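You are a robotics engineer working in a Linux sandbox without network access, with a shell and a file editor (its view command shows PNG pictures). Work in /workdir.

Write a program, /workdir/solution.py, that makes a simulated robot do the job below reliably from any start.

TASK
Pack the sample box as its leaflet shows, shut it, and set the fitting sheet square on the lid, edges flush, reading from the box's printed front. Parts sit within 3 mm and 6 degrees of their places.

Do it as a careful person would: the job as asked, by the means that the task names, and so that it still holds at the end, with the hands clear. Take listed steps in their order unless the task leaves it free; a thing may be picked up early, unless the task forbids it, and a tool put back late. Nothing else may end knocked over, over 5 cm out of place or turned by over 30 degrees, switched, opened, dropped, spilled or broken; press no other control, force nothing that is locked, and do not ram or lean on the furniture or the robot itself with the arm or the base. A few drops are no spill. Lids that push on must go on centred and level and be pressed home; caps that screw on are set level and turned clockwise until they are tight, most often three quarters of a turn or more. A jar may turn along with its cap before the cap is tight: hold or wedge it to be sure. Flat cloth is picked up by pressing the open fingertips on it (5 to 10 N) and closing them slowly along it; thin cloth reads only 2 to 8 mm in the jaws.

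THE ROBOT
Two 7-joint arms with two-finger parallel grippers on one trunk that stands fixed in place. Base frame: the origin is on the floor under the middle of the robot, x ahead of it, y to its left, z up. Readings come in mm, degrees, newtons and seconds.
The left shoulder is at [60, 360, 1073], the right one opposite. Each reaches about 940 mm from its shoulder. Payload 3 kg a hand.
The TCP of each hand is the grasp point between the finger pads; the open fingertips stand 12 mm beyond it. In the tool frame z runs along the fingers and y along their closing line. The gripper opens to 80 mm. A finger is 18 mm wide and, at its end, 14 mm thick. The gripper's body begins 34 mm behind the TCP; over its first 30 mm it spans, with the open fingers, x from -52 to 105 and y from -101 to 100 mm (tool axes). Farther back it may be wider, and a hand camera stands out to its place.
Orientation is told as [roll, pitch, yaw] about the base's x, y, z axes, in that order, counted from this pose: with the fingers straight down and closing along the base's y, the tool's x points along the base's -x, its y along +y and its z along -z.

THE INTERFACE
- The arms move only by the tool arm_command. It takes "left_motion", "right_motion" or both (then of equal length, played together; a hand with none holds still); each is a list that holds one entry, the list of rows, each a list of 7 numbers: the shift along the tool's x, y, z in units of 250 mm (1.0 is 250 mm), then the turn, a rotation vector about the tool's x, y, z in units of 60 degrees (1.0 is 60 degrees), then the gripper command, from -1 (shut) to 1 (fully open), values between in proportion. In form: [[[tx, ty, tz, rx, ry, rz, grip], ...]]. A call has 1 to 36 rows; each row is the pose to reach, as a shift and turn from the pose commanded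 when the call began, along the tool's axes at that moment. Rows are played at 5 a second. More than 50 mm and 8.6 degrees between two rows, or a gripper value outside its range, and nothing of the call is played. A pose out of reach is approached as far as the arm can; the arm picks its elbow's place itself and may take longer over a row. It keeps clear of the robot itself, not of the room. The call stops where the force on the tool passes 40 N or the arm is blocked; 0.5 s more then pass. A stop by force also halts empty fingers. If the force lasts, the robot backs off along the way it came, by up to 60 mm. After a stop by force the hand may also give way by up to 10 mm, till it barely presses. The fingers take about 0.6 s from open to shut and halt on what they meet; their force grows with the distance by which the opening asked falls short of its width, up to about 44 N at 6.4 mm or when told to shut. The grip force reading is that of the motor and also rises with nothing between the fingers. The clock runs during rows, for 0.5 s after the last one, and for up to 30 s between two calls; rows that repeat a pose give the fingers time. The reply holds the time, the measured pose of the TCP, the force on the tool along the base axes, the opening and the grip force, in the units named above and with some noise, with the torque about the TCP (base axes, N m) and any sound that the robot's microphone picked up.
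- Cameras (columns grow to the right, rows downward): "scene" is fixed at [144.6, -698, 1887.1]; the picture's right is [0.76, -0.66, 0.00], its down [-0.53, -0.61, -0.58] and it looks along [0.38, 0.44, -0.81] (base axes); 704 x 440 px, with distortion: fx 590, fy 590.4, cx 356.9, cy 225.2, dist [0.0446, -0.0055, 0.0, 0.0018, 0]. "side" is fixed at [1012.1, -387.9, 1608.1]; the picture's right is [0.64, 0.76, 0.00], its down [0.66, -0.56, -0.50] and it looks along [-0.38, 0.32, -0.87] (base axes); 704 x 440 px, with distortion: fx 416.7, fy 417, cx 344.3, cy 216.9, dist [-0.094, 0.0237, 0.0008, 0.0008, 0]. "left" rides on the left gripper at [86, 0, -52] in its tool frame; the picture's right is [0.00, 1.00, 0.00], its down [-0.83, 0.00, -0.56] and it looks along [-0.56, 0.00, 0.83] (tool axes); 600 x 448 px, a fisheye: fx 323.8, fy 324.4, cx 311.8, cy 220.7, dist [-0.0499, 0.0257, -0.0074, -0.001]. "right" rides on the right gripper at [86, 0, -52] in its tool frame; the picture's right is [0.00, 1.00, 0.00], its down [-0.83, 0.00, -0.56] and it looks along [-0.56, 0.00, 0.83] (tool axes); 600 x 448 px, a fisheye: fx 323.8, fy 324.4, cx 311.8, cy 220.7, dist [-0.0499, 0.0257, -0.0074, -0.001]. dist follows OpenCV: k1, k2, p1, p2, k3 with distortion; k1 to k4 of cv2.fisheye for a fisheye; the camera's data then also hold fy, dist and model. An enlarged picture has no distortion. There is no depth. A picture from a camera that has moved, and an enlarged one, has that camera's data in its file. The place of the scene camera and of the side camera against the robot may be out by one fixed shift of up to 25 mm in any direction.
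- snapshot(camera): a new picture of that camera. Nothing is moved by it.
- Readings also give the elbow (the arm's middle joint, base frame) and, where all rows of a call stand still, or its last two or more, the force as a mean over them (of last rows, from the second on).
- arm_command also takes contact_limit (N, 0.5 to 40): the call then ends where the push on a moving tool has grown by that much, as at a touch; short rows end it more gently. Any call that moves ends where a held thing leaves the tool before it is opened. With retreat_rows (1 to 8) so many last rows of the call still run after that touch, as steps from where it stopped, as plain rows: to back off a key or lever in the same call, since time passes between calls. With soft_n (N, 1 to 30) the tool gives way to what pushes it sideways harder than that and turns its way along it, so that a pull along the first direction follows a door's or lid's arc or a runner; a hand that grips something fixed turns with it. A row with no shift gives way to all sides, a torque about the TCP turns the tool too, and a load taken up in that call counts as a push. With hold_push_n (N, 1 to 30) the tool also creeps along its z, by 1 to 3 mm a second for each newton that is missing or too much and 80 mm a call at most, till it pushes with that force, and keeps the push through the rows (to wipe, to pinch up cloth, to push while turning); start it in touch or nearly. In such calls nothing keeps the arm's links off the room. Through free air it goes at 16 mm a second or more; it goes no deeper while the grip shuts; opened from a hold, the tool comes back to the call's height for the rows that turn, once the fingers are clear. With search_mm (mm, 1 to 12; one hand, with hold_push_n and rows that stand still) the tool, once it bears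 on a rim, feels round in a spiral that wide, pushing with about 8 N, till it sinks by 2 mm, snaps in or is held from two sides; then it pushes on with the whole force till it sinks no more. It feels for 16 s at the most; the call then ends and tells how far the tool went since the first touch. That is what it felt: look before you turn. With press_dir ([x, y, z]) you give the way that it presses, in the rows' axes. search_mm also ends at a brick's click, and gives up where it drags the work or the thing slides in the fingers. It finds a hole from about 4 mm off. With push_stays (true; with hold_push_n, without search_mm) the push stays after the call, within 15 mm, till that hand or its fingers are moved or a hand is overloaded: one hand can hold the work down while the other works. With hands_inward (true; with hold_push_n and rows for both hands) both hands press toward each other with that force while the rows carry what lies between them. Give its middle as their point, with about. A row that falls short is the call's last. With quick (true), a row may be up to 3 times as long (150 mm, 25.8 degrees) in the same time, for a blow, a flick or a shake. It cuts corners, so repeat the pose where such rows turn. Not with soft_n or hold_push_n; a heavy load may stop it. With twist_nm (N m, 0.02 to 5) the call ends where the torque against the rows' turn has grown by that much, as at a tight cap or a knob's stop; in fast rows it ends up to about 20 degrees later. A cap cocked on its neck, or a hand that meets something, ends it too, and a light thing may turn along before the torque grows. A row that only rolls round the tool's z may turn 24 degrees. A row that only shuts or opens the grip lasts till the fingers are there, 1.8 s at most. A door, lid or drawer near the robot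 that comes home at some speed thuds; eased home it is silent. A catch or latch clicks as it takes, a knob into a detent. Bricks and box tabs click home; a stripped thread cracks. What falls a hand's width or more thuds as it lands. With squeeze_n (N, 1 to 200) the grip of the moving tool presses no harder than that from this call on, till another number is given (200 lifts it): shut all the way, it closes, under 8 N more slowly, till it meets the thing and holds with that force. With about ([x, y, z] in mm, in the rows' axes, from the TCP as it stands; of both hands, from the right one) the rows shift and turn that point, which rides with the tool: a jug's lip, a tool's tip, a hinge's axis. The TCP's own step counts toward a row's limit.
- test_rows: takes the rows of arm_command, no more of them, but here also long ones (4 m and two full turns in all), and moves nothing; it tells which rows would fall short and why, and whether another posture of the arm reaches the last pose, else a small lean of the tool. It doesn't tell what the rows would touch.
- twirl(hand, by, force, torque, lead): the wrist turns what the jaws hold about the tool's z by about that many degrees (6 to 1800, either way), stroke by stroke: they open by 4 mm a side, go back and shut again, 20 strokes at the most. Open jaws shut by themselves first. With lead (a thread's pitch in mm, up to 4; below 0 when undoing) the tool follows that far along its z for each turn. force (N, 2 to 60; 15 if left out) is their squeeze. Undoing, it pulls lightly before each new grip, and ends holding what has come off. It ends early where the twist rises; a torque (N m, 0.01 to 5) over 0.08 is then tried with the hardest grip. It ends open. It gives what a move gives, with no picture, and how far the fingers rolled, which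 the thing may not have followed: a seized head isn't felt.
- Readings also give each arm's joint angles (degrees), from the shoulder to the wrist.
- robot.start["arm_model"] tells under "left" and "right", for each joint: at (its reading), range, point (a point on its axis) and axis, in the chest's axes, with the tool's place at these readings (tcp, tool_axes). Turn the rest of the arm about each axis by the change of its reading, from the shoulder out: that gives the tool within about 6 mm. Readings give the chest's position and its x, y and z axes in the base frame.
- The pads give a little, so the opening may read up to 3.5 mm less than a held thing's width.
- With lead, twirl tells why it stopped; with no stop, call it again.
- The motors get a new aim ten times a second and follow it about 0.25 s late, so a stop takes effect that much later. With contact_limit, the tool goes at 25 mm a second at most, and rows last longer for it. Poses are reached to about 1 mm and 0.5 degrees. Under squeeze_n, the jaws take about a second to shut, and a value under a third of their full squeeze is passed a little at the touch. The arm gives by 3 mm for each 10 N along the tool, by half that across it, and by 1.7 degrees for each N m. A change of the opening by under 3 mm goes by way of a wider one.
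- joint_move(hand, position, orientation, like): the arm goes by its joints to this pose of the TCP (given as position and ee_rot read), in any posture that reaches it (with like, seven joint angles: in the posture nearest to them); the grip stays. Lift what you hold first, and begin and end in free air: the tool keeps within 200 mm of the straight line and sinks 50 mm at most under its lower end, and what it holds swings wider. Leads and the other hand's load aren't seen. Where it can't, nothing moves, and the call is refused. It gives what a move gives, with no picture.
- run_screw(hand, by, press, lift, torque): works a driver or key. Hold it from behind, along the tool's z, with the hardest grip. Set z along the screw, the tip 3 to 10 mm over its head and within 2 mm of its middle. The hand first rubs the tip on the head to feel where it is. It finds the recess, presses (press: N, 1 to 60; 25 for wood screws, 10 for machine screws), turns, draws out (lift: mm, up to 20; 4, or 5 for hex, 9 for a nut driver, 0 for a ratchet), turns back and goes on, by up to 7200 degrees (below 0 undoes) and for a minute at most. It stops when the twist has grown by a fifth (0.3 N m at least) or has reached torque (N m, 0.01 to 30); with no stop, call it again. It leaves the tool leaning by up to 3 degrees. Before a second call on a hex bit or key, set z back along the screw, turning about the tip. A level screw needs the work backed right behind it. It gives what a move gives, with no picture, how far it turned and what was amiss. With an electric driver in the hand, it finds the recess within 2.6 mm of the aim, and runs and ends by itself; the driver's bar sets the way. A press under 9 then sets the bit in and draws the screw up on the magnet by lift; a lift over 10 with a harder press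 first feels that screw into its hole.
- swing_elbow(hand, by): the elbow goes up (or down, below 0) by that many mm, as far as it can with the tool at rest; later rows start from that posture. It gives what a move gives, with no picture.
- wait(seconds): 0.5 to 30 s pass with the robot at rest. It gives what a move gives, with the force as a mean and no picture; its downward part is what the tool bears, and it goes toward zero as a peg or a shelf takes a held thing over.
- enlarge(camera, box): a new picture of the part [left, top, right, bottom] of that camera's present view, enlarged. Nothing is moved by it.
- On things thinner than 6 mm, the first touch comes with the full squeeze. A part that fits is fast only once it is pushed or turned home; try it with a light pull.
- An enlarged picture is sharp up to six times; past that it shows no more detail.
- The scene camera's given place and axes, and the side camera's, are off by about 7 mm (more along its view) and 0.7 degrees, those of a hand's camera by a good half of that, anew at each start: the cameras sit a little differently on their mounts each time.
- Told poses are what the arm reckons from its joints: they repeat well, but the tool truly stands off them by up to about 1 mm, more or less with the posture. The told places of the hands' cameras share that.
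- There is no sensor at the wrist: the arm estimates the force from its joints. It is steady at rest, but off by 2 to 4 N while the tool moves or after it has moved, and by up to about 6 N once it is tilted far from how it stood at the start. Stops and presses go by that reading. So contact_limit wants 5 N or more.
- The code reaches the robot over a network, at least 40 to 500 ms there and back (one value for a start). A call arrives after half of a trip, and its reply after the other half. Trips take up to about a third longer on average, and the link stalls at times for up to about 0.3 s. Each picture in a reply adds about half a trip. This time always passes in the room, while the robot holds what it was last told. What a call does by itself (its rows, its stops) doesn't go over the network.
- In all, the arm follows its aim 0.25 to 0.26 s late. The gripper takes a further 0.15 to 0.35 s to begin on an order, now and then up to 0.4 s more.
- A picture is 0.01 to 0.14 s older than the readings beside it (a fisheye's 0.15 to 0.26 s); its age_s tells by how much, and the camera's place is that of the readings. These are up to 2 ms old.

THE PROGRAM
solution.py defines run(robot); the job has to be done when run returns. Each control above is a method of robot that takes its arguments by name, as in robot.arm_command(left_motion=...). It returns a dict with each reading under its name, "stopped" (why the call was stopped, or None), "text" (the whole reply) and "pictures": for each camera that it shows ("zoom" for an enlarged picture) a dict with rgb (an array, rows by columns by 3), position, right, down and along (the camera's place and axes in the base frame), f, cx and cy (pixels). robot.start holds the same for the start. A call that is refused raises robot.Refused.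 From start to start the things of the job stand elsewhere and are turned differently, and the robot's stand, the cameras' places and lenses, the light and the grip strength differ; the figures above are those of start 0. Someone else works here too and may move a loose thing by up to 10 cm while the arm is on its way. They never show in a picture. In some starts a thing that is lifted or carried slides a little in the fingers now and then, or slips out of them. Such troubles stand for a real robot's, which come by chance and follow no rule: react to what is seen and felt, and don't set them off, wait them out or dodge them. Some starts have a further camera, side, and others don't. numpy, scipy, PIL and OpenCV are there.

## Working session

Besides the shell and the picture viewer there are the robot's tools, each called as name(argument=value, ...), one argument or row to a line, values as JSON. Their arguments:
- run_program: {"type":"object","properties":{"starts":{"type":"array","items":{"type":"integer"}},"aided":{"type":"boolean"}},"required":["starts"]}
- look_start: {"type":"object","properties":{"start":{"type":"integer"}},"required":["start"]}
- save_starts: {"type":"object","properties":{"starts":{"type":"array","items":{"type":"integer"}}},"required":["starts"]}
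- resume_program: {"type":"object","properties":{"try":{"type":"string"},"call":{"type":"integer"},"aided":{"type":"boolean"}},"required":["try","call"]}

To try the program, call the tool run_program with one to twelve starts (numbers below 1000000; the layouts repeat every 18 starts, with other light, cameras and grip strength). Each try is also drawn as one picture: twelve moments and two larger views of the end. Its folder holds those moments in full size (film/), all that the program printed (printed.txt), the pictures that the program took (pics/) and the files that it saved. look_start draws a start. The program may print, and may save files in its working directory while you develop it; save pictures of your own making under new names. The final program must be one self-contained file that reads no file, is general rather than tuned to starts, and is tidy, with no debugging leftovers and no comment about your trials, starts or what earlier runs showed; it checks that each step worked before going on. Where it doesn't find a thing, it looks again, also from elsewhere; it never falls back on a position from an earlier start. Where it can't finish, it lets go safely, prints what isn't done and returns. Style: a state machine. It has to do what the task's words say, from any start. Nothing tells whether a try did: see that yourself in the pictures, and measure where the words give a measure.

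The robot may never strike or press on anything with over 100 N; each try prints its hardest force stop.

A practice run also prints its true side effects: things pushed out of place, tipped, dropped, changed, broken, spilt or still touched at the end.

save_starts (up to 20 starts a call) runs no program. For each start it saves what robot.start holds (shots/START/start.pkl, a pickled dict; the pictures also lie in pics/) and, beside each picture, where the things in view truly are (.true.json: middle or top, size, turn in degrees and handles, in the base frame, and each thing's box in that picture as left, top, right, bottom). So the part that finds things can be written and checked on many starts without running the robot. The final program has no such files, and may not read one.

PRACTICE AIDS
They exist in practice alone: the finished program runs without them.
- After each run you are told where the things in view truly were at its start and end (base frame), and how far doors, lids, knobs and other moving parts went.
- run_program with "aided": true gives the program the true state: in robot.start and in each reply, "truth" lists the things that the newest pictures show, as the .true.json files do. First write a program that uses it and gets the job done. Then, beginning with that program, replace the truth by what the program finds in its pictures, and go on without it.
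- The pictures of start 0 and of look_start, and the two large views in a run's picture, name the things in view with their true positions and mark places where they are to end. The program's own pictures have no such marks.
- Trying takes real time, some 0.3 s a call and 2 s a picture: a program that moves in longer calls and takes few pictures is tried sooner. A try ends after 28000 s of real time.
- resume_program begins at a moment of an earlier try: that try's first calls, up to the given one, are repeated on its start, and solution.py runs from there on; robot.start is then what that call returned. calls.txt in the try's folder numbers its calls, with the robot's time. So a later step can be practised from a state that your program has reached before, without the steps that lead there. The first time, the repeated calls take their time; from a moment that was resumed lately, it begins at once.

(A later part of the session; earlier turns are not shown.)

```bash
cd /workdir && cat src/40_scene.py
```

```text
# ---------------------------------------------------------------- what is known of the scene

BOX_ZONE = ((350.0, 950.0), (-400.0, 400.0))
WORK_ZONE, SHEET_ZONE = ((-240.0, 420.0), (-500.0, 420.0)), ((-320.0, 440.0), (-340.0, 560.0))
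NEARBY = ((-150.0, 150.0), (-150.0, 150.0))
MAP_ZONE, MAP_CELL, MAP_HEIGHTS = ((-260.0, 520.0), (-600.0, 560.0)), 6.0, np.arange(42.0, 330.0, 6.0)
MOUNTS = {"right": slice(0, 6), "left": slice(6, 12)}
CORNERS = np.array([[x, y, z] for x in (-1, 1) for y in (-1, 1) for z in (-1, 1)], float)


def level_step(pose, step):
    """The pose shifted along the base's axes, yawed and, by a fifth number, rolled about its own length."""
    return shift(*step[:3]) @ shift(*place_of(pose)) @ turn(z=step[3]) @ turn_of(pose) @ turn(x=step[4:].sum())


def fit_level(views, outline, pose, cover, screens):
    """Lays the outline of a thing that lies level on the pictures; returns its pose and the fit."""
    fit = align(views, outline, lambda view, step: inverse(view.pose) @ level_step(pose, step), cover, screens)
    return level_step(pose, fit.step), fit


class Ground:
    """A map of the bench and of the most that unknown things can rise above it.

    A place is free where some camera has looked through it at bare ground.
    """

    def __init__(self, box):
        self.frame = box
        self.points = plane(box, *MAP_ZONE, 0.0, MAP_CELL)
        self.heights = np.full(self.points.shape[:2], MAP_HEIGHTS[-1])
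        self.bench, self.whole_bench = np.zeros((2, *self.heights.shape), bool)
        self.distances = None
        self.clear(box, (-BOX_DEPTH / 2 - 10, 1.5 * BOX_DEPTH), (-BOX_WIDTH / 2 - 15, BOX_WIDTH / 2 + 15))

    def clear(self, frame, x, y):
        """Marks a stretch on which all that stands is known."""
        local = carry(inverse(frame), self.points)
        self.heights[patch(local[..., 0] - np.mean(x), local[..., 1] - np.mean(y), np.ptp(x) / 2, np.ptp(y) / 2)] = 0

    def carve(self, view, low_things):
        bare = view.bare()
        for pose, half in low_things:
            corners = view.pixels(carry(pose, CORNERS * (half + 4)))
            cv2.fillConvexPoly(bare, cv2.convexHull(corners.astype(np.int32)), 1)
        for height in MAP_HEIGHTS:
            doubted = np.flatnonzero(self.heights > height)
            points = self.points.reshape(-1, 3)[doubted] + [0, 0, height]
            pixels = view.pixels(points)
            hit = view.framed(pixels)
            hit[hit] = bare[tuple(pixels[hit, ::-1].astype(int).T)] > 0
            hit[hit] = ~screened(view.eye, points[hit], view.blinds)
            self.heights.flat[doubted[hit]] = height if height > MAP_HEIGHTS[0] else 0
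        self.bench |= view.sees(self.points) & (view.sample(view.pixels(self.points), view.shows("bench") * bare) > 0.5)
        self.whole_bench = ndimage.binary_closing(self.bench, np.ones((13, 13)))
        self.distances = None

    def cells(self, points):
        local = (carry(inverse(self.frame), points) - [MAP_ZONE[0][0], MAP_ZONE[1][0], 0]) / MAP_CELL
        top = np.array([*self.heights.shape, MAP_HEIGHTS[-1] / MAP_CELL + 10]) - 1
        return tuple(np.moveaxis(np.clip(np.rint(local), 0, top).astype(int), -1, 0))

    def distance(self, points):
        if self.distances is None:
            levels = np.arange(MAP_HEIGHTS[-1] / MAP_CELL + 10) * MAP_CELL
            heights = ndimage.grey_closing(ndimage.grey_opening(self.heights, 3), 9)
            self.distances = ndimage.distance_transform_edt(levels >= heights[..., None], MAP_CELL) - MAP_CELL / 2
        return self.distances[self.cells(points)]

    def on_bench(self, points):
        return self.whole_bench[self.cells(points)[:2]].all()


class Scene:
    """The things of the job, as the hands' cameras have seen them.

    The box and the errors of both cameras' mounts are estimated together, from every picture
    that shows the box. It is astray when a picture that should show it does not, and covered once
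    the sheet lies on it. A part is packed, loose, doubtful (about there, but to be looked at) or missing;
    it counts as upset from the first doubt until it has been seen upright again.
    """

    def __init__(self):
        self.state = np.zeros(16)
        self.cover = spread([3.5] * 3, [0.5] * 3, [3.5] * 3, [0.5] * 3, [6, 6, 0.5, 3])
        self.bench = {}
        self.ground = None
        self.lid, self.covered, self.astray = LID_OPEN, False, False
        self.loose, self.doubtful, self.packed = {}, {}, {}
        self.upset = set()
        self.sheet = self.rest = None
        self.fixtures = []

    @property
    def box(self):
        return shift(*self.state[12:15]) @ turn(z=self.state[15])

    @property
    def sheet_place(self):
        """Where the sheet's face belongs: on the lid, with its heading toward the hinge."""
        return self.box @ shift(z=LID_TOP + SHEET_THICKNESS) @ turn(z=-90)

    def part_cuboids(self, but=()):
        poses = {**self.loose, **self.doubtful, **{part: self.box @ pose for part, pose in self.packed.items()}}
        return [(pose, part.half) for part, pose in poses.items() if part not in but]

    def sheet_cuboids(self):
        """The sheet, and the rest that it lay on."""
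        x, y = SHEET_LENGTH / 2, SHEET_WIDTH / 2
        sheet = [] if self.sheet is None else [cuboid(self.sheet, (-x, x), (-y, y), (-SHEET_THICKNESS, 0))]
        return sheet + ([] if self.rest is None else [(self.rest, np.array(REST_SIZE) / 2 + [4, 8, 0])])

    def screens(self, but=()):
        """What may hide a part from a camera."""
        return (box_cuboids(self.box, 0.7) + lid_cuboids(self.box, self.lid) + self.part_cuboids(but)
                + self.sheet_cuboids() + self.fixtures)

    def find_fixture(self, fixture, views):
        (score, top), = search(views, fixture.pattern, fixture.radius, self.box, fixture.zone, fixture.height,
                               range(-30, 31, 3), self.screens(), cell=4.0, count=1)
        pose, fit = fit_level(views, fixture.outline, top @ shift(z=-fixture.height), spread(6, 6, 0.3, 2), self.screens())
        if score > 0.4 and fit.share > 0.4:
            self.fixtures += fixture.cuboids(pose)
            self.ground.clear(pose, *fixture.surroundings)

    def map_ground(self, view):
        self.ground.carve(view, [cuboid(self.box, (-BOX_DEPTH / 2, BOX_DEPTH / 2), (-BOX_WIDTH / 2, BOX_WIDTH / 2), (0, BOX_HEIGHT))]
                          + self.part_cuboids() + self.sheet_cuboids())

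    # The box and its lid

    def box_stands_at(self, pose):
        return gap(pose, self.box)[0] < 5 and not self.astray

    def doubt_box(self, push):
        self.cover = self.cover + spread([0] * 12, push, push, 0, push / 3)

    def take_in(self, view):
        """Places a new picture and balances its colours; tells whether it shows the box."""
        view.mount = view.mount @ nudge(self.state[MOUNTS[view.hand]])
        view.pose = view.tool @ view.mount
        view.balance(self.bench.get(view.hand, np.median(view.rgb, (0, 1))))
        there = self.ground is not None and self.follow_box(view)
        if not there and not self.find_box(view):
            return False
        points = plane(self.box, (-100, 250), (-300, 170), 0.0, 8.0)
        points = points[view.sees(points, box_cuboids(self.box, -8) + self.screens())]
        if len(points) > 400:
            self.bench[view.hand] = np.median(view.sample(view.pixels(points)[None])[0], 0)
            view.balance(self.bench[view.hand])
        return True

    def follow_box(self, view):
        """Lays the box's edges on the picture, allowing for a push that it may have had."""
        def camera(step):
            return view.told @ nudge((self.state + step[:16])[MOUNTS[view.hand]]) @ nudge(step[16:])

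        def relative(_, step):
            state = self.state + step[:16]
            return inverse(camera(step)) @ shift(*state[12:15]) @ turn(z=state[15])

        def outline(eye):
            return box_outline(eye, [part for part in PARTS if part not in self.packed]) if self.lid else shut_box_outline(eye)

        def fit_within(drift):
            cover = block_diag(self.cover + spread([0] * 12, drift, drift, 0, drift / 2), spread([0.4] * 3, [0.06] * 3))
            return align([view], outline, relative, cover, screens)

        screens = self.screens()[1:] if self.lid else [(pose, half + [2.5, 2.5, 0]) for pose, half in self.sheet_cuboids()]
        known = self.cover[12, 12] < 4
        still, pushed = fit_within(0.15), fit_within(4.0)
        fit = pushed if pushed.merit > still.merit + 3 else still
        if fit.matched < 40 or fit.share < (0.55 if known and fit is still else 0.7):
            self.astray |= bool(still.samples > 110 and still.share < 0.22)
            return False
        view.pose = camera(fit.step)
        self.state, self.cover, self.astray = self.state + fit.step[:16], fit.cover[:16, :16], False
        view.mount = inverse(view.tool) @ view.told @ nudge(self.state[MOUNTS[view.hand]])
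        return True

    def find_box(self, view):
        before = self.state, self.cover, self.astray
        top = plain_pattern("white" if self.covered else "teal", BOX_DEPTH / 2, BOX_WIDTH / 2)
        pattern, z = (box_pattern, FOAM_TOP) if self.lid else (top, LID_TOP)
        for score, pose in search([view], pattern, 160, shift(z=TABLE), BOX_ZONE, z, range(-60, 61, 4), cell=4.0):
            self.state = np.r_[self.state[:12], pose[:2, 3], TABLE, heading(pose)]
            self.cover = block_diag(self.cover[:12, :12], spread([6, 6, 0.5, 3]))
            if score > 0.3 and self.follow_box(view):
                self.ground = self.ground or Ground(self.box)
                return True
            self.state, self.cover, self.astray = before
        return False

    def lid_angle(self, view):
        """The angle at which the lid covers the most of its colour in the picture, refined on its edges, or None."""
        face = plane(np.eye(4), (2, BOX_DEPTH), (2 - BOX_WIDTH / 2, BOX_WIDTH / 2), -LID_THICKNESS / 2, 4.0).reshape(-1, 3)
        teal = 2 * view.shows("teal") - 1

        def covered(angle):
            lid = self.box @ lid_frame(angle)
            points = carry(lid, face)
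            rays = view.eye - points
            areas = 16.0 * view.sees(points) * np.abs(rays @ lid[:3, 2]) / np.linalg.norm(rays, axis=1) ** 3
            return view.sample(view.pixels(points)[None], teal)[0] @ areas

        guess = max(np.arange(0.0, LID_OPEN + 1, 2.0), key=covered)
        if abs(unit(carry(inverse(self.box @ lid_frame(guess)), view.eye))[2]) < sin(12):
            return None
        fit = align([view], lid_outline, lambda _, step: inverse(view.pose) @ self.box @ lid_frame(guess + step[0]), spread(1.5))
        return guess + fit.step[0] if covered(guess) > 0.025 else None

    # The parts

    def marked(self, part, pose, view):
        """Whether the holes or the print on the part's top show where this pose has them; None if the picture cannot tell.

        The rail's holes go right through it.
        """
        if part is RAIL and carry(inverse(pose), view.eye)[2] < 0:
            pose = pose @ turn(x=180)
        close, top, screens = view.zoom or view, pose @ shift(z=part.half[2]), self.screens([part])
        if part.holes and close.sharpness(top) > 3.2 / part.bore:
            clearness, least = close.spots(top, part.holes, part.bore, screens), 0.22
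        elif view.zoom and close.sharpness(top) > 1.8:
            clearness, least = close.lettering(top, *part.half[:2] * (0.55 if part.round else 0.75), not part.round, screens), 0.04
        else:
            return None
        return None if clearness is None else bool(clearness > least)

    def fit_part(self, part, pose, views, doubt, spin=None):
        """Lays the outline of a part at rest on the pictures. On its side, the rail may rest on its head or lean on its foot."""
        spin = 0.01 if part.round and abs(pose[2, 2]) > 0.9 else spin or 60 * doubt / (np.abs(pose[:2, :3]) @ part.size).max() + 1
        roll = [8.0] if part is RAIL and abs(pose[2, 1]) > 0.9 else []
        _, fit = fit_level(views, part.outline, pose, spread(doubt, doubt, 0.4, spin, roll), self.screens([part]))
        return level_step(pose, fit.step[:4] * [1, 1, 0, 1]), fit

    def sight(self, part, pose, views, doubt=2.5, spin=None):
        """The share of the part's outline that the pictures show near this pose, and its pose there; or None.

        The rail mirrors what is round it, so its colour is no test.
        """
        pose, fit = self.fit_part(part, pose, views, doubt, spin)
        screens, ends = self.screens([part]), np.array_split(part.painted(pose), 2)
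        coloured = part is RAIL or all(any(view.share(part.colour, end, screens) > 0.35 for view in views) for end in ends)
        return (fit.share, pose) if fit.matched > 20 and fit.share > (0.55 if coloured else 0.7) else None

    def sightings(self, part, views, frame, zone):
        """The poses in which the part fits the pictures somewhere in a level zone, the best first."""
        found, others = [], Room(self.screens([part]))
        screens = box_cuboids(self.box) + lid_cuboids(self.box, self.lid) + self.fixtures
        rests, flips = (part.rests[::2], part.rests[:2]) if part in self.upset else (part.rests[:1],) * 2
        for rest in rests:
            length, width, height = np.abs(rest[:3, :3]) @ part.size
            tumbled = part.turns(rest) > 0
            yaws = [0] if part.round and not tumbled else np.arange(0, 180, 300 / length + 2)
            spins, doubts = (range(0, 180, 30), (4.0, 10.0)) if tumbled and length < 1.4 * width else ([0], (3.0,))
            for score, top in search(views, part.pattern(rest), max(length, width) / 2 + 16, frame, zone, height, yaws, screens):
                middle = top @ shift(z=-height / 2)
                if score > 0.25 and others.distances(place_of(middle)[None])[0] > 6:
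                    poses = (middle @ turn(z=spin) @ rest @ flip for spin, flip in product(spins, flips))
                    fits = filter(None, (self.sight(part, pose, views, *doubts) for pose in poses))
                    found += sorted(fits, key=lambda fit: fit[0])[-1:]
        return [pose for _, pose in sorted(found, key=lambda fit: -fit[0])]

    def weigh(self, part, pose, views):
        """How well the pictures bear this pose out, whether they show the marks on the part's top, and the pose as last seen."""
        weight, marks = 0.0, set()
        for view in views:
            for close in filter(None, (view, view.zoom)):
                seen, fit = self.fit_part(part, pose, [close], 2.0 if close is view else 1.0)
                if fit.share > 0.5:
                    weight, pose = weight + fit.score - 0.4 * (fit.samples - fit.matched), seen
            marks.add(self.marked(part, pose, view))
        return weight * (1.5 if True in marks else False not in marks), True in marks, pose

    def over_box(self, pose, margin=0.0):
        x, y, _ = place_of(inverse(self.box) @ pose)
        return patch(x, y, BOX_DEPTH / 2 + margin, BOX_WIDTH / 2 + margin)

    def guesses(self, part, view):
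        """The poses, any way up, that a doubtful part may have where it is thought to be, or nearby on the bench or the foam."""
        thought, flips = self.doubtful[part], part.rests[:2]
        poses = [seen[1] for seen in (self.sight(part, thought @ flip, [view], 4.0) for flip in flips) if seen][:1]
        for floor in (0, FOAM_TOP)[:1 + self.over_box(thought, 70)]:
            near = self.sightings(part, [view], shift(*thought[:2, 3], TABLE + floor), NEARBY)
            poses += [pose for pose in near if self.over_box(pose) == bool(floor)][:3]
        return [pose @ flip for pose in poses for flip in flips]

    def settle(self, part, found):
        """Ends the doubt about a part: it lies as it was last thought to, or it is missing."""
        pose = self.doubtful.pop(part)
        if found:
            self.loose[part] = pose
            if not part.turns(pose):
                self.upset.discard(part)

    def find_part(self, part, views):
        """Looks for the part anywhere on the bench; one that may have tumbled stays in doubt."""
        poses = self.sightings(part, views, self.box, WORK_ZONE)
        if part not in self.upset:
            marks = [{self.marked(part, pose, view) for view in views} for pose in poses]
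            poses = [pose for pose, seen in zip(poses, marks) if True in seen or False not in seen]
        if poses:
            (self.doubtful if part in self.upset else self.loose)[part] = poses[0]
        return bool(poses)

    def review(self, view):
        """Checks on the loose parts that lie in plain view."""
        for part, pose in list(self.loose.items()):
            if np.linalg.norm(place_of(pose) - view.eye) < 330 and view.sees(part.painted(pose), self.screens([part])).mean() > 0.7:
                seen = self.sight(part, pose, [view])
                if seen and self.marked(part, seen[1], view) is not False:
                    self.loose[part] = seen[1]
                else:
                    self.doubt(part, pose)

    def doubt(self, part, pose):
        self.loose.pop(part, None)
        self.doubtful[part] = pose
        self.upset.add(part)

    def fit_held(self, part, hold, view):
        """The part's pose in the tool, which may have slid or twisted between the pads, or None.

        Behind a wall of the box, it is taken to sit as it did.
        """
        def relative(_, step):
            return inverse(view.mount) @ nudge(step) @ hold

        best, screens = None, box_cuboids(self.box, 0.7)
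        edges = carry(view.true_tool @ hold, part.outline(place_of(inverse(hold) @ view.mount))[:, 0])
        if view.sees(edges, screens[1:]).sum() < 0.5 * view.sees(edges).sum():
            return hold
        for doubts in ((1.0, 0.3, 0.3, 0.3, 0.6, 0.3), (4.0, 0.3, 2.5, 0.3, 5.0, 0.3), (4.0, 0.8, 3.0, 4.0, 12.0, 2.0)):
            fit = align([view], part.outline, relative, spread(doubts), screens)
            if fit.matched > 20 and fit.share > 0.5 and (best is None or fit.score > 1.1 * best.score):
                best = fit
        return best and nudge(best.step) @ hold

    def fit_in_box(self, part, view):
        """The pose of a part that was let go in its pocket, or None, and whether it lies flat on the floor of it."""
        seat = self.box @ part.seat()
        yaw = 0.01 if part.round else 1.0

        def relative(_, step):
            return inverse(view.pose) @ seat @ nudge(step)

        flat, free = (align([view], part.outline, relative, cover, self.screens([part]))
                      for cover in (spread(1.3, 1.3, 0.2, 0.2, 0.2, yaw), spread(2.5, 2.5, 4.0, 6.0, 6.0, 2 * yaw)))
        level = flat.score > 0.8 * free.score or free.step[2] + np.abs(np.radians(free.step[3:5])) @ part.half[1::-1] < 4
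        seated = level and flat.share > 0.5 and np.linalg.norm(flat.step[:2]) < (3.9 if part is RAIL else 2.7)
        fit = flat if seated else free
        return seat @ nudge(fit.step) if fit.share > 0.5 else None, seated

    # The sheet

    def fit_sheet(self, pose, views, doubt):
        """The sheet's pose near this one, or None; the pictures may disagree a little about it."""
        screens = lid_cuboids(self.box, self.lid) + box_cuboids(self.box, 0.7)
        pose, _ = fit_level(views, sheet_outline, pose, spread(doubt, doubt, 0.4, doubt / 2), screens)
        fits = [fit_level([view], sheet_outline, pose, spread(1.0, 1.0, 0.4, 0.3), screens)[1] for view in views]
        return pose if sum(fit.matched for fit in fits) > max(40, 0.7 * sum(fit.samples for fit in fits)) else None

    def find_sheet(self, views, height):
        """Finds the sheet lying level at this height, with y toward its heading, which is its darkest margin."""
        screens = lid_cuboids(self.box, self.lid) + box_cuboids(self.box, 0.7)
        for score, pose in search(views, plain_pattern("white", SHEET_LENGTH / 2, SHEET_WIDTH / 2), 152, self.box,
                                  SHEET_ZONE, height, range(0, 180, 4), screens, cell=4.0):
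            pose = self.fit_sheet(pose, views, 4.0) if score > 0.25 else None
            if pose is not None:
                margin = plane(np.eye(4), (-95, 95), (48, 68), 0.0, 1.0).reshape(-1, 3)
                self.sheet = max((pose, pose @ turn(z=180)), key=lambda way: max(
                    view.ink(carry(way, margin), screens) for view in views))
                return True
        return False
```

```bash
cd /workdir && cat src/50_plan.py
```

```text
# ---------------------------------------------------------------- planning

CRUISE = TABLE + 260.0
STAND_OFF = 55.0
PARKING_ZONE = (-195.0, 240.0), (-360.0, 300.0)
RELEASE_SWING = 15.0  # by this much the jaws spring open as they let go
ROOMY, TIGHT = (8.0, 5.0), (4.5, 2.0)  # the play in the jaws and the margin round the hand
FOREARM = (0, 0), (45, 0), (85, 0), (80, 70), (70, 140), (20, 200), (0, 260)
CAGE_RADIUS, CAGE_OVERLAP, CAGE_PLAY = 108.0, 17.0, 7.0
CAGE_YAW, CAGE_PITCH, CAGE_ROLLS = 115.0, 63.0, (-40.0, 20.0)


def skin(cuboids, spacing, radius=0.0):
    """Spheres, as rows of x, y, z and radius, on the faces of the cuboids."""
    found = []
    for pose, half in cuboids:
        grid = np.stack(np.meshgrid(*(np.linspace(-1, 1, int(2 * size / spacing) + 2) for size in half)), -1).reshape(-1, 3)
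        found.append(carry(pose, grid[np.abs(grid).max(1) == 1] * half))
    points = np.concatenate(found)
    return np.c_[points, np.full(len(points), radius)]


def body_cuboids(tool):
    camera = [cuboid(tool, (64, 107), (-15, 15), (-75, -32)), cuboid(tool, (22, 64), (-6, 6), (-95, -60))]
    leads = [cuboid(tool, (-15, 15), (-104, 104), (-130, -110)), cuboid(tool, (-25, 25), (-88, 88), (-158, -120))]
    return palm_cuboids(tool) + camera + leads


@lru_cache(maxsize=None)
def body_spheres():
    flange = [[0, 0, -back, radius] for back, radius in ((115, 38), (140, 47), (165, 50), (200, 56), (235, 56))]
    return np.concatenate([skin(body_cuboids(np.eye(4)), 14, 1.5), flange])


@lru_cache(maxsize=None)
def hand_spheres(opening):
    levels = np.arange(TIP, -38, -3.0)
    thickness = np.interp(-levels, (-TIP, 11, 15, 20), (14, 18.6, 21, 27))
    fingers = [[x, side * (opening / 2 + share * thick), z, 0] for z, thick in zip(levels, thickness)
               for side, x, share in product((1, -1), (-9.5, 0, 9.5), np.linspace(0, 1, 7 if z == TIP else 3))
               if x or share == 1 or z == TIP]
    return np.concatenate([fingers, body_spheres()])


def arm_spheres(arm, tool, opening, load=()):
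    """Spheres that stand for the hand, what it holds, the wrist and the forearm, which bulges on its inner side."""
    hand = np.concatenate([hand_spheres(round(opening * 2) / 2)] + [skin([solid], 10) for solid in load])
    wrist = arm.wrist(tool)
    inward = unit(arm.shoulder - wrist)
    inner = -arm.side * unit(np.cross(tool[:3, 2], inward))
    rising = unit(inward + [0, 0, 0.5])
    links = [[*(wrist + aside * inner + up * rising), 51.0] for aside, up in FOREARM]
    return np.concatenate([np.c_[carry(tool, hand[:, :3]), hand[:, 3]], links])


class Room:
    """What an arm must keep clear of."""

    def __init__(self, cuboids, ground=None):
        self.ground = ground
        self.back = np.array([inverse(pose) for pose, _ in cuboids])
        self.halves = np.array([half for _, half in cuboids])

    def distances(self, points):
        local = self.back[:, :3, :3] @ points.T + self.back[:, :3, 3:]
        beyond = np.abs(local) - self.halves[..., None]
        distances = (np.sqrt(np.square(np.maximum(beyond, 0)).sum(1)) + np.minimum(beyond.max(1), 0)).min(0)
        return np.minimum(distances, self.ground.distance(points) - 3) if self.ground else distances

    def clearance(self, spheres):
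        """The bench top's height is known so well that a hair above it counts as room."""
        above = (spheres[:, 2] - spheres[:, 3]).min() - TABLE
        return min((self.distances(spheres[:, :3]) - spheres[:, 3]).min(), above + 4 * (above > 1.5))


@dataclass
class Grasp:
    """A way to hold a part: the tool's pose, the part's pose in the tool, and the way out from there."""
    tool: np.ndarray
    hold: np.ndarray
    span: float
    jaws: float
    out: np.ndarray

    @property
    def stand_off(self):
        return shift(*STAND_OFF * self.out) @ self.tool


def cage(box, angle):
    """The left tool's pose with the lid's side edge between its fingers, and an opening that never pinches the lid."""
    lid = box @ lid_frame(angle)
    tool = turn_of(box) @ tool_pose((0, 0, 0), CAGE_YAW, CAGE_PITCH)
    tool = tool @ turn(z=-np.clip(np.degrees(np.arctan2(*lid[:3, 2] @ tool[:3, :2])), *CAGE_ROLLS))
    aslant = np.abs(lid[:3, 2] @ tool[:3, :3])
    opening = (aslant @ [FINGER_WIDTH, 0, CAGE_OVERLAP] + LID_THICKNESS) / aslant[1] + CAGE_PLAY
    point = carry(lid, (CAGE_RADIUS, (BOX_WIDTH - CAGE_OVERLAP) / 2, -LID_THICKNESS / 2))
    return shift(*point) @ tool @ shift(z=CAGE_OVERLAP / 2 - TIP), opening


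def cage_cuboids(box):
    """The left hand while it holds the lid ajar, with some room round it."""
    tool, opening = cage(box, LID_AJAR)
    wrist = [cuboid(tool, (-50, 50), (-50, 50), (-150, -100)), cuboid(tool, (-100, 100), (-100, 100), (-300, -150))]
    return [(pose, half + 8) for pose, half in finger_cuboids(tool, opening) + body_cuboids(tool) + wrist]


def closing_frames(part, pose):
    """The lines on which the jaws can close: an upright frame with y along it, the part's pose in that, and its span."""
    if part.round:
        level = np.degrees(np.arctan2(pose[2, 1], pose[2, 0]))
        yaws = range(0, 180, 15) if abs(pose[2, 2]) > cos(8) else [level]
        lines = [(pose @ turn(z=yaw), 1) for yaw in yaws]
    else:
        lines = [(pose, axis) for axis in range(3) if part.size[axis] <= WIDEST_GRASP and abs(pose[2, axis]) < sin(40)]
    for (lying, axis), way in product(lines, (1, -1)):
        frame, across = shift(*place_of(pose)), way * lying[:3, axis]
        along = unit(np.cross(across, UP))
        frame[:3, :3] = np.transpose([along, across, np.cross(along, across)])
        yield frame, inverse(frame) @ lying @ turn(z=180 * (part.round and way < 0)), part.size[axis]


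def stances(part, hold, span, spare=0.0):
    """The attitudes in which a held part can be let go on the bench, with the rests that it then tips into, best first.

    With something to spare, they still serve when the part sits a little differently in the fingers.
    """
    hand, found = hand_spheres(round(min(span + RELEASE_SWING, FULL_OPENING))), []
    for rest in part.rests:
        half = np.abs(rest[:3, :3]) @ part.half
        steepest = max(0.75 * np.degrees(np.arctan2(half[:2].min(), half[2])) - 3 - 3 * spare, 0)
        spins = (turn(z=yaw) for yaw in range(0, 360, 90 if part.round else 360))
        for spin, slant in product(spins, sorted(range(-30, 31, 3), key=abs)):
            line = (rest @ spin @ inverse(hold))[:3, 1]
            if abs(slant) > steepest or abs(line[2]) > sin(40):
                continue
            stance, final = part.grounded(turn(*slant * line) @ rest @ spin), part.grounded(rest @ spin)
            tool = stance @ inverse(hold)
            lowest = (hand[:, :3] @ tool[2, :3] - hand[:, 3]).min() + tool[2, 3]
            if tool[2, 2] < -cos(60 + tool[2, 3] / 6 - 3 * spare) and lowest > 2 + spare and (stance - final)[2, 3] < 12 - 3 * spare:
                found.append((part.turns(rest), len(found), stance, final))
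                break
    return [entry[2:] for entry in sorted(found)]


class Planner:
    """Chooses grasps, places and routes that keep an arm clear of the scene."""

    def __init__(self, scene, arm):
        self.scene, self.arm = scene, arm
        self.verdicts, self.blocked = {}, []

    def room(self, but=(), lid=None):
        """The scene without these parts and with the lid at this angle; while it is ajar, the left hand holds it."""
        scene, lid = self.scene, self.scene.lid if lid is None else lid
        keeper = cage_cuboids(scene.box) if lid == LID_AJAR else []
        return Room(box_cuboids(scene.box) + lid_cuboids(scene.box, lid) + keeper + scene.part_cuboids(but)
                    + scene.sheet_cuboids() + scene.fixtures, scene.ground)

    def shunned(self, tool):
        """Whether the hand has met something unforeseen on its way to about this pose."""
        return any(np.all(np.less(gap(tool, blocked), (20, 12))) for blocked in self.blocked)

    def clearance(self, room, tool, opening, load=()):
        return room.clearance(arm_spheres(self.arm, tool, opening, load))

    def clear(self, room, tool, opening, margin, load=()):
        """Whether the arm keeps this margin; a sample of its spheres settles most cases."""
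        spheres = arm_spheres(self.arm, tool, opening, load)
        return room.clearance(spheres[::11]) > margin and room.clearance(spheres) > margin

    def peeks(self, part):
        """Poses from which the camera sees a doubtful part aslant and from close by, from one side after the other."""
        scene, arm = self.scene, self.arm
        for wind in (-45, 45, 135, -135):
            point, room, screens = place_of(scene.doubtful[part]), self.room(), scene.screens([part])
            yaw = arm.middle_yaw(tool_pose(point)) + wind
            for slant, distance in ((35, 190), (35, 250), (24, 210), (24, 290), (8, 260)):
                tool = arm.viewpoint(point + distance * (turn(z=yaw) @ turn(y=-slant))[:3, 2], yaw, slant)
                if self.clear(room, tool, FULL_OPENING, 15) and not screened(place_of(tool @ arm.mount), point, screens):
                    yield tool
                    break

    def over(self, pose, by):
        return self.arm.drawn_in(shift(z=by) @ pose, pose)

    def way_out(self, room, tool, jaws, hold, part, margin):
        """A direction in which the hand can leave, with and without the part, to a place from which it can rise; or None."""
        if not self.clear(room, tool, jaws, margin):
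            return None
        for out in (UP, -tool[:3, 2]):
            poses = [shift(*back * out) @ tool for back in (8, 18, 30, 42, STAND_OFF)]
            if (self.arm.reaches(poses[-1])
                    and all(self.clear(room, pose, jaws, margin, [(hold, part.half - margin - 1)]) for pose in poses)
                    and all(self.clear(room, self.over(poses[-1], by), jaws, 3, [(hold, part.half)]) for by in (20, 45, 75, 120))):
                return out
        return None

    def grasp_options(self, part, pose, easy, square):
        """Grasps, the most natural first, as (tool, hold, span). Jaws that do not meet a part squarely turn it.

        A tumbled part is taken aslant near an upper edge, so that the hand can turn far before it meets the bench;
        the hand leans the most where the part stands tallest.
        """
        options, turning = [], square and part.turns(pose) > 0
        pitches = (0, 8, -8, 16, -16) + (24, -24, 36, -36, 48, -48) * (not easy)
        rolls, skews = (5, -5, 10, -10, 16, -16, 23, -23), (15, -15, 28, -28) * (not part.round)
        slants = [(0, 0)] + ([(roll, 0) for roll in rolls] + [(0, skew) for skew in skews]) * (not square)
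        for frame, lying, span in closing_frames(part, pose):
            end, top = (np.min(part.half / np.maximum(np.abs(lying[axis, :3]), 1e-6)) for axis in (0, 2))
            if turning:
                alongs, heights = ([6] if part.round and abs(lying[axis, 2]) < 0.5 else [far - 22] if far > 50 else
                                   [far - 2, far - 5, far - 8] for axis, far in ((0, end), (2, top)))
                points = product([side * along for along in alongs for side in (1, -1)], heights)
                pitches = [*range(-78, -50, 6), *range(54, 79, 6)] if top > 50 else range(-48, 49, 6)
            else:
                alongs = [0] + [side * far for far in (20, 35, 50) for side in (1, -1) if far < end - 15 and not square]
                points = product(alongs, [top + TIP - depth for depth in {part.depth, max(part.depth - 4, 7), 13}])
            wind = abs(self.arm.wind(frame @ FINGERS_DOWN))
            for (along, height), pitch, (roll, skew) in product(points, pitches, slants):
                depth = top + TIP - height
                if depth > 0.5 * abs(roll) + 5:
                    cost = (abs(abs(pitch) - 45 - (top - end) / 3) + abs(along) - end - depth if turning else
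                            abs(pitch) + 3 * abs(roll) + 2 * abs(skew) + abs(along) + abs(depth - part.depth))
                    options.append((cost + wind / 10, len(options), frame, lying, span, (along, 0, height), pitch, roll, skew))
        for _, _, frame, lying, span, point, pitch, roll, skew in sorted(options):
            yield frame @ tool_pose(point, skew, pitch, roll), inverse(tool_pose(point, 0, pitch, roll / 2)) @ lying, span

    def advances(self, part, pose, hold, span):
        """Whether this hold takes an upright part into its pocket, or a tumbled one nearer to upright."""
        turns = part.turns(pose)
        key = part, turns, *np.rint(hold[:3] * [20, 20, 20, 1]).ravel()
        if key not in self.verdicts:
            self.verdicts[key] = (any(part.turns(rest) < turns for _, rest in stances(part, hold, span, 1.0)) if turns
                                  else self.packing(part, hold, span) is not None)
        return self.verdicts[key]

    def sequels(self, part, pose):
        """A few dozen of the grasps that would advance the job with the part in this pose."""
        options = [option for option in self.grasp_options(part, pose, True, True) if self.advances(part, pose, *option[1:])]
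        return options[::len(options) // 80 * 2 + 1]

    def clear_grasp(self, part, pose, room, option, play, margin):
        """The grasp with this play between the jaws and the part, if it keeps the margin from everything else."""
        tool, hold, span = option
        slant = np.linalg.norm((inverse(tool) @ pose @ inverse(hold))[[0, 2], 1]) * (not part.round) + abs(tool[2, 1]) / 2
        jaws = min(span / np.sqrt(1 - slant ** 2) + 2 * play + 22 * slant, FULL_OPENING)
        out = self.way_out(room, tool, jaws, hold, part, margin)
        if out is not None and Room([(hold, part.half)]).distances(body_spheres()[:, :3]).min() > 4 and not self.shunned(tool):
            return Grasp(tool, hold, span, jaws, out)
        return None

    def grasps(self, part, pose, room, easy=False):
        """The grasps that are clear: first those that advance the job, and roomy ones before tight ones."""
        for advancing in (True,) if easy else (True, False):
            tight = []
            for option in self.grasp_options(part, pose, easy, advancing):
                grasp = self.arm.reaches(option[0], 125 if easy else 145) and self.clear_grasp(part, pose, room, option, *TIGHT)
                if grasp and (not advancing or self.advances(part, pose, *option[1:])):
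                    roomy = self.clear_grasp(part, pose, room, option, *ROOMY)
                    if roomy:
                        yield roomy
                    elif not easy:
                        tight.append(grasp)
                    if len(tight) > 60:
                        break
            yield from tight

    def best_grasp(self, part, but=(), lid=None):
        return next(self.grasps(part, self.scene.loose[part], self.room([part, *but], lid)), None)

    def dragging(self, part, lid=None):
        """Where to press the shut fingertips on a part that no grasp gets at, and how to slide it out, or None."""
        scene, pose = self.scene, self.scene.loose[part]
        room, height = self.room([part], lid), np.abs(pose[2, :3]) @ part.half
        alongs = (0, 30, -30, 55, -55) if part is RAIL else (0,)
        pitches = (0, -15, 15) + (-30, 30, -45) * (not part.round)
        presses = [tool_pose(carry(pose, (along, 0, 0)) + UP * height, yaw, pitch) @ shift(9 * np.sign(pitch), 0, -TIP)
                   for pitch, along, yaw in product(pitches, alongs, range(0, 360, 15))]
        presses = [tool for tool in presses if self.arm.reaches(tool, 125)
                   and all(self.clear(room, shift(z=up) @ tool, 0, 4) for up in (0, 25, STAND_OFF))]
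        body = skin([(pose, part.half)], 8)[:, :3]
        margin = min(room.distances(body).min() - 1, 6.0)
        for length, way in product((30, 50, 75, 100, 130) if presses else (), range(0, 360, 20)):
            slides = [shift(far * cos(way), far * sin(way)) for far in np.linspace(0, length, 8)]
            if not scene.ground.on_bench(place_of(slides[-1] @ pose)) or any(
                    room.distances(carry(slide, body)).min() < margin for slide in slides):
                continue
            if all(any(self.grasps(part, slide @ pose, room, True)) for slide in slides[-2:]):
                for tool in presses:
                    if all(self.arm.reaches(slide @ tool) and self.clear(room, slide @ tool, 0, 4) for slide in slides):
                        return tool, slides[-1]
        return None

    def packing(self, part, hold, span):
        """Where in the box's frame to let the part go: as deep in its pocket as leaves the jaws room to open.

        The hand leans toward the front where it has to: the rail lies close to the back wall, and a pocket may lie far off.
        """
        scene, depth, rail = self.scene, FOAM_TOP - SEAT, part is RAIL
        earlier = [(scene.box @ other.seat(), other.half) for other in PARTS[:PARTS.index(part)]]
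        room = Room(box_cuboids(scene.box) + lid_cuboids(scene.box, LID_OPEN) + earlier + scene.part_cuboids((part, *scene.packed)))
        options = []
        for yaw, lean, sink in product(range(0, 360, 90 if part.round else 180), (10, 12) if rail else (0, 4), (8, 7, 6, 5, 4, 3)):
            pivot = shift(*part.pocket, FOAM_TOP - sink / 2)
            aim = pivot @ turn(y=-lean) @ inverse(pivot) @ part.seat(depth - sink) @ turn(z=yaw)
            tool = scene.box @ aim @ inverse(hold)
            if self.arm.reaches(tool, 135) and tool[2, 2] < -cos(28) and not self.shunned(tool):
                aside = np.linalg.norm((tool @ self.arm.mount)[:2, 3] - scene.box[:2, 3])
                options.append((lean * (1 if rail else 3) - 1.5 * sink + aside / 20, len(options), aim, tool))
        opening, margins = (span, [1.0]) if rail else (span + RELEASE_SWING, [2.5, 1.5, 0.5, -0.8])
        for margin, (_, _, aim, tool) in product(margins, sorted(options)):
            if self.clear(room, tool, opening, margin) and all(self.clear(room, shift(z=up) @ tool, span, 0.5) for up in (0, 10, 20)):
                return aim
        return None

    def parking(self, part, hold, span):
        """A way to set the part down where it hinders no other and is easy to take up again, and how it will lie; or None."""
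        scene, jaws = self.scene, min(span + RELEASE_SWING, FULL_OPENING)
        room, later = self.room([part]), self.room([part], LID_OPEN)
        points = plane(scene.box, *PARKING_ZONE, TABLE - scene.box[2, 3], 15.0).reshape(-1, 3)
        points = points[np.argsort(np.linalg.norm(points - place_of(self.arm.pose), axis=1))]
        space = later.distances(points + 10 * UP)
        wanted = [self.best_grasp(other) for other in PARTS if other in scene.loose]
        reserved = [arm_spheres(self.arm, grasp.tool, grasp.jaws)[:, :3] for grasp in wanted if grasp]
        tiers = (38, reserved, True), (24, reserved, True), (14, reserved, True), (14, reserved[:1], True), (14, [], False)
        for stance, rest in stances(part, hold, span):
            least = wrap(yaw_of(self.arm.pose) - yaw_of(stance @ inverse(hold)))
            sequels, wobbly = self.sequels(part, rest), gap(stance, rest)[1] > 1 or part.turns(rest) == 1
            body, surround = (skin([(np.eye(4), part.half + more)], 12)[:, :3] for more in (0, 25 * wobbly))
            for free, kept, easy in tiers:
                yaws = sorted(range(-180, 180, 30), key=lambda yaw: abs(yaw - 90 * (not easy)))
                for point, yaw in product(points[space > free + 10], yaws):
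                    spot = shift(*point) @ turn(z=least + yaw)
                    pose, tool = spot @ rest, spot @ stance @ inverse(hold)
                    if not self.arm.reaches(tool, 125) or self.shunned(tool) or not scene.ground.on_bench(carry(pose, surround)):
                        continue
                    if later.distances(carry(pose, body)).min() < free or any(
                            Room([(pose, part.half)]).distances(spheres).min() < 9 for spheres in kept):
                        continue
                    out = self.way_out(room, tool, jaws, hold, part, 2.0)
                    if out is None or easy and not any(self.arm.reaches(spot @ next_tool, 125) and self.clear_grasp(
                            part, pose, later, (spot @ next_tool, *others), *ROOMY) for next_tool, *others in sequels):
                        continue
                    if self.arm.can_follow([tool]):
                        return Grasp(tool, hold, span, jaws, out), pose
        return None

    def route(self, goal, opening, load=()):
        """Stops that lead to the goal: up, across at the lowest height that is clear, and down; or None."""
        arm, room = self.arm, self.room()
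        ends = min(self.clearance(room, pose, opening, load) for pose in (arm.pose, goal))
        for margin, height in product((12.0, 0.5), np.arange(min(arm.pose[2, 3], goal[2, 3]), max(goal[2, 3], CRUISE) + 40, 20)):
            stops = [self.over(pose, height - pose[2, 3]) for pose in (arm.pose, goal) if height > pose[2, 3]] + [goal]
            if all(self.clear(room, pose, opening, min(margin, ends - 1), load) for pose in arm.way(stops, 15.0, 8.0)):
                return stops
        return None
```

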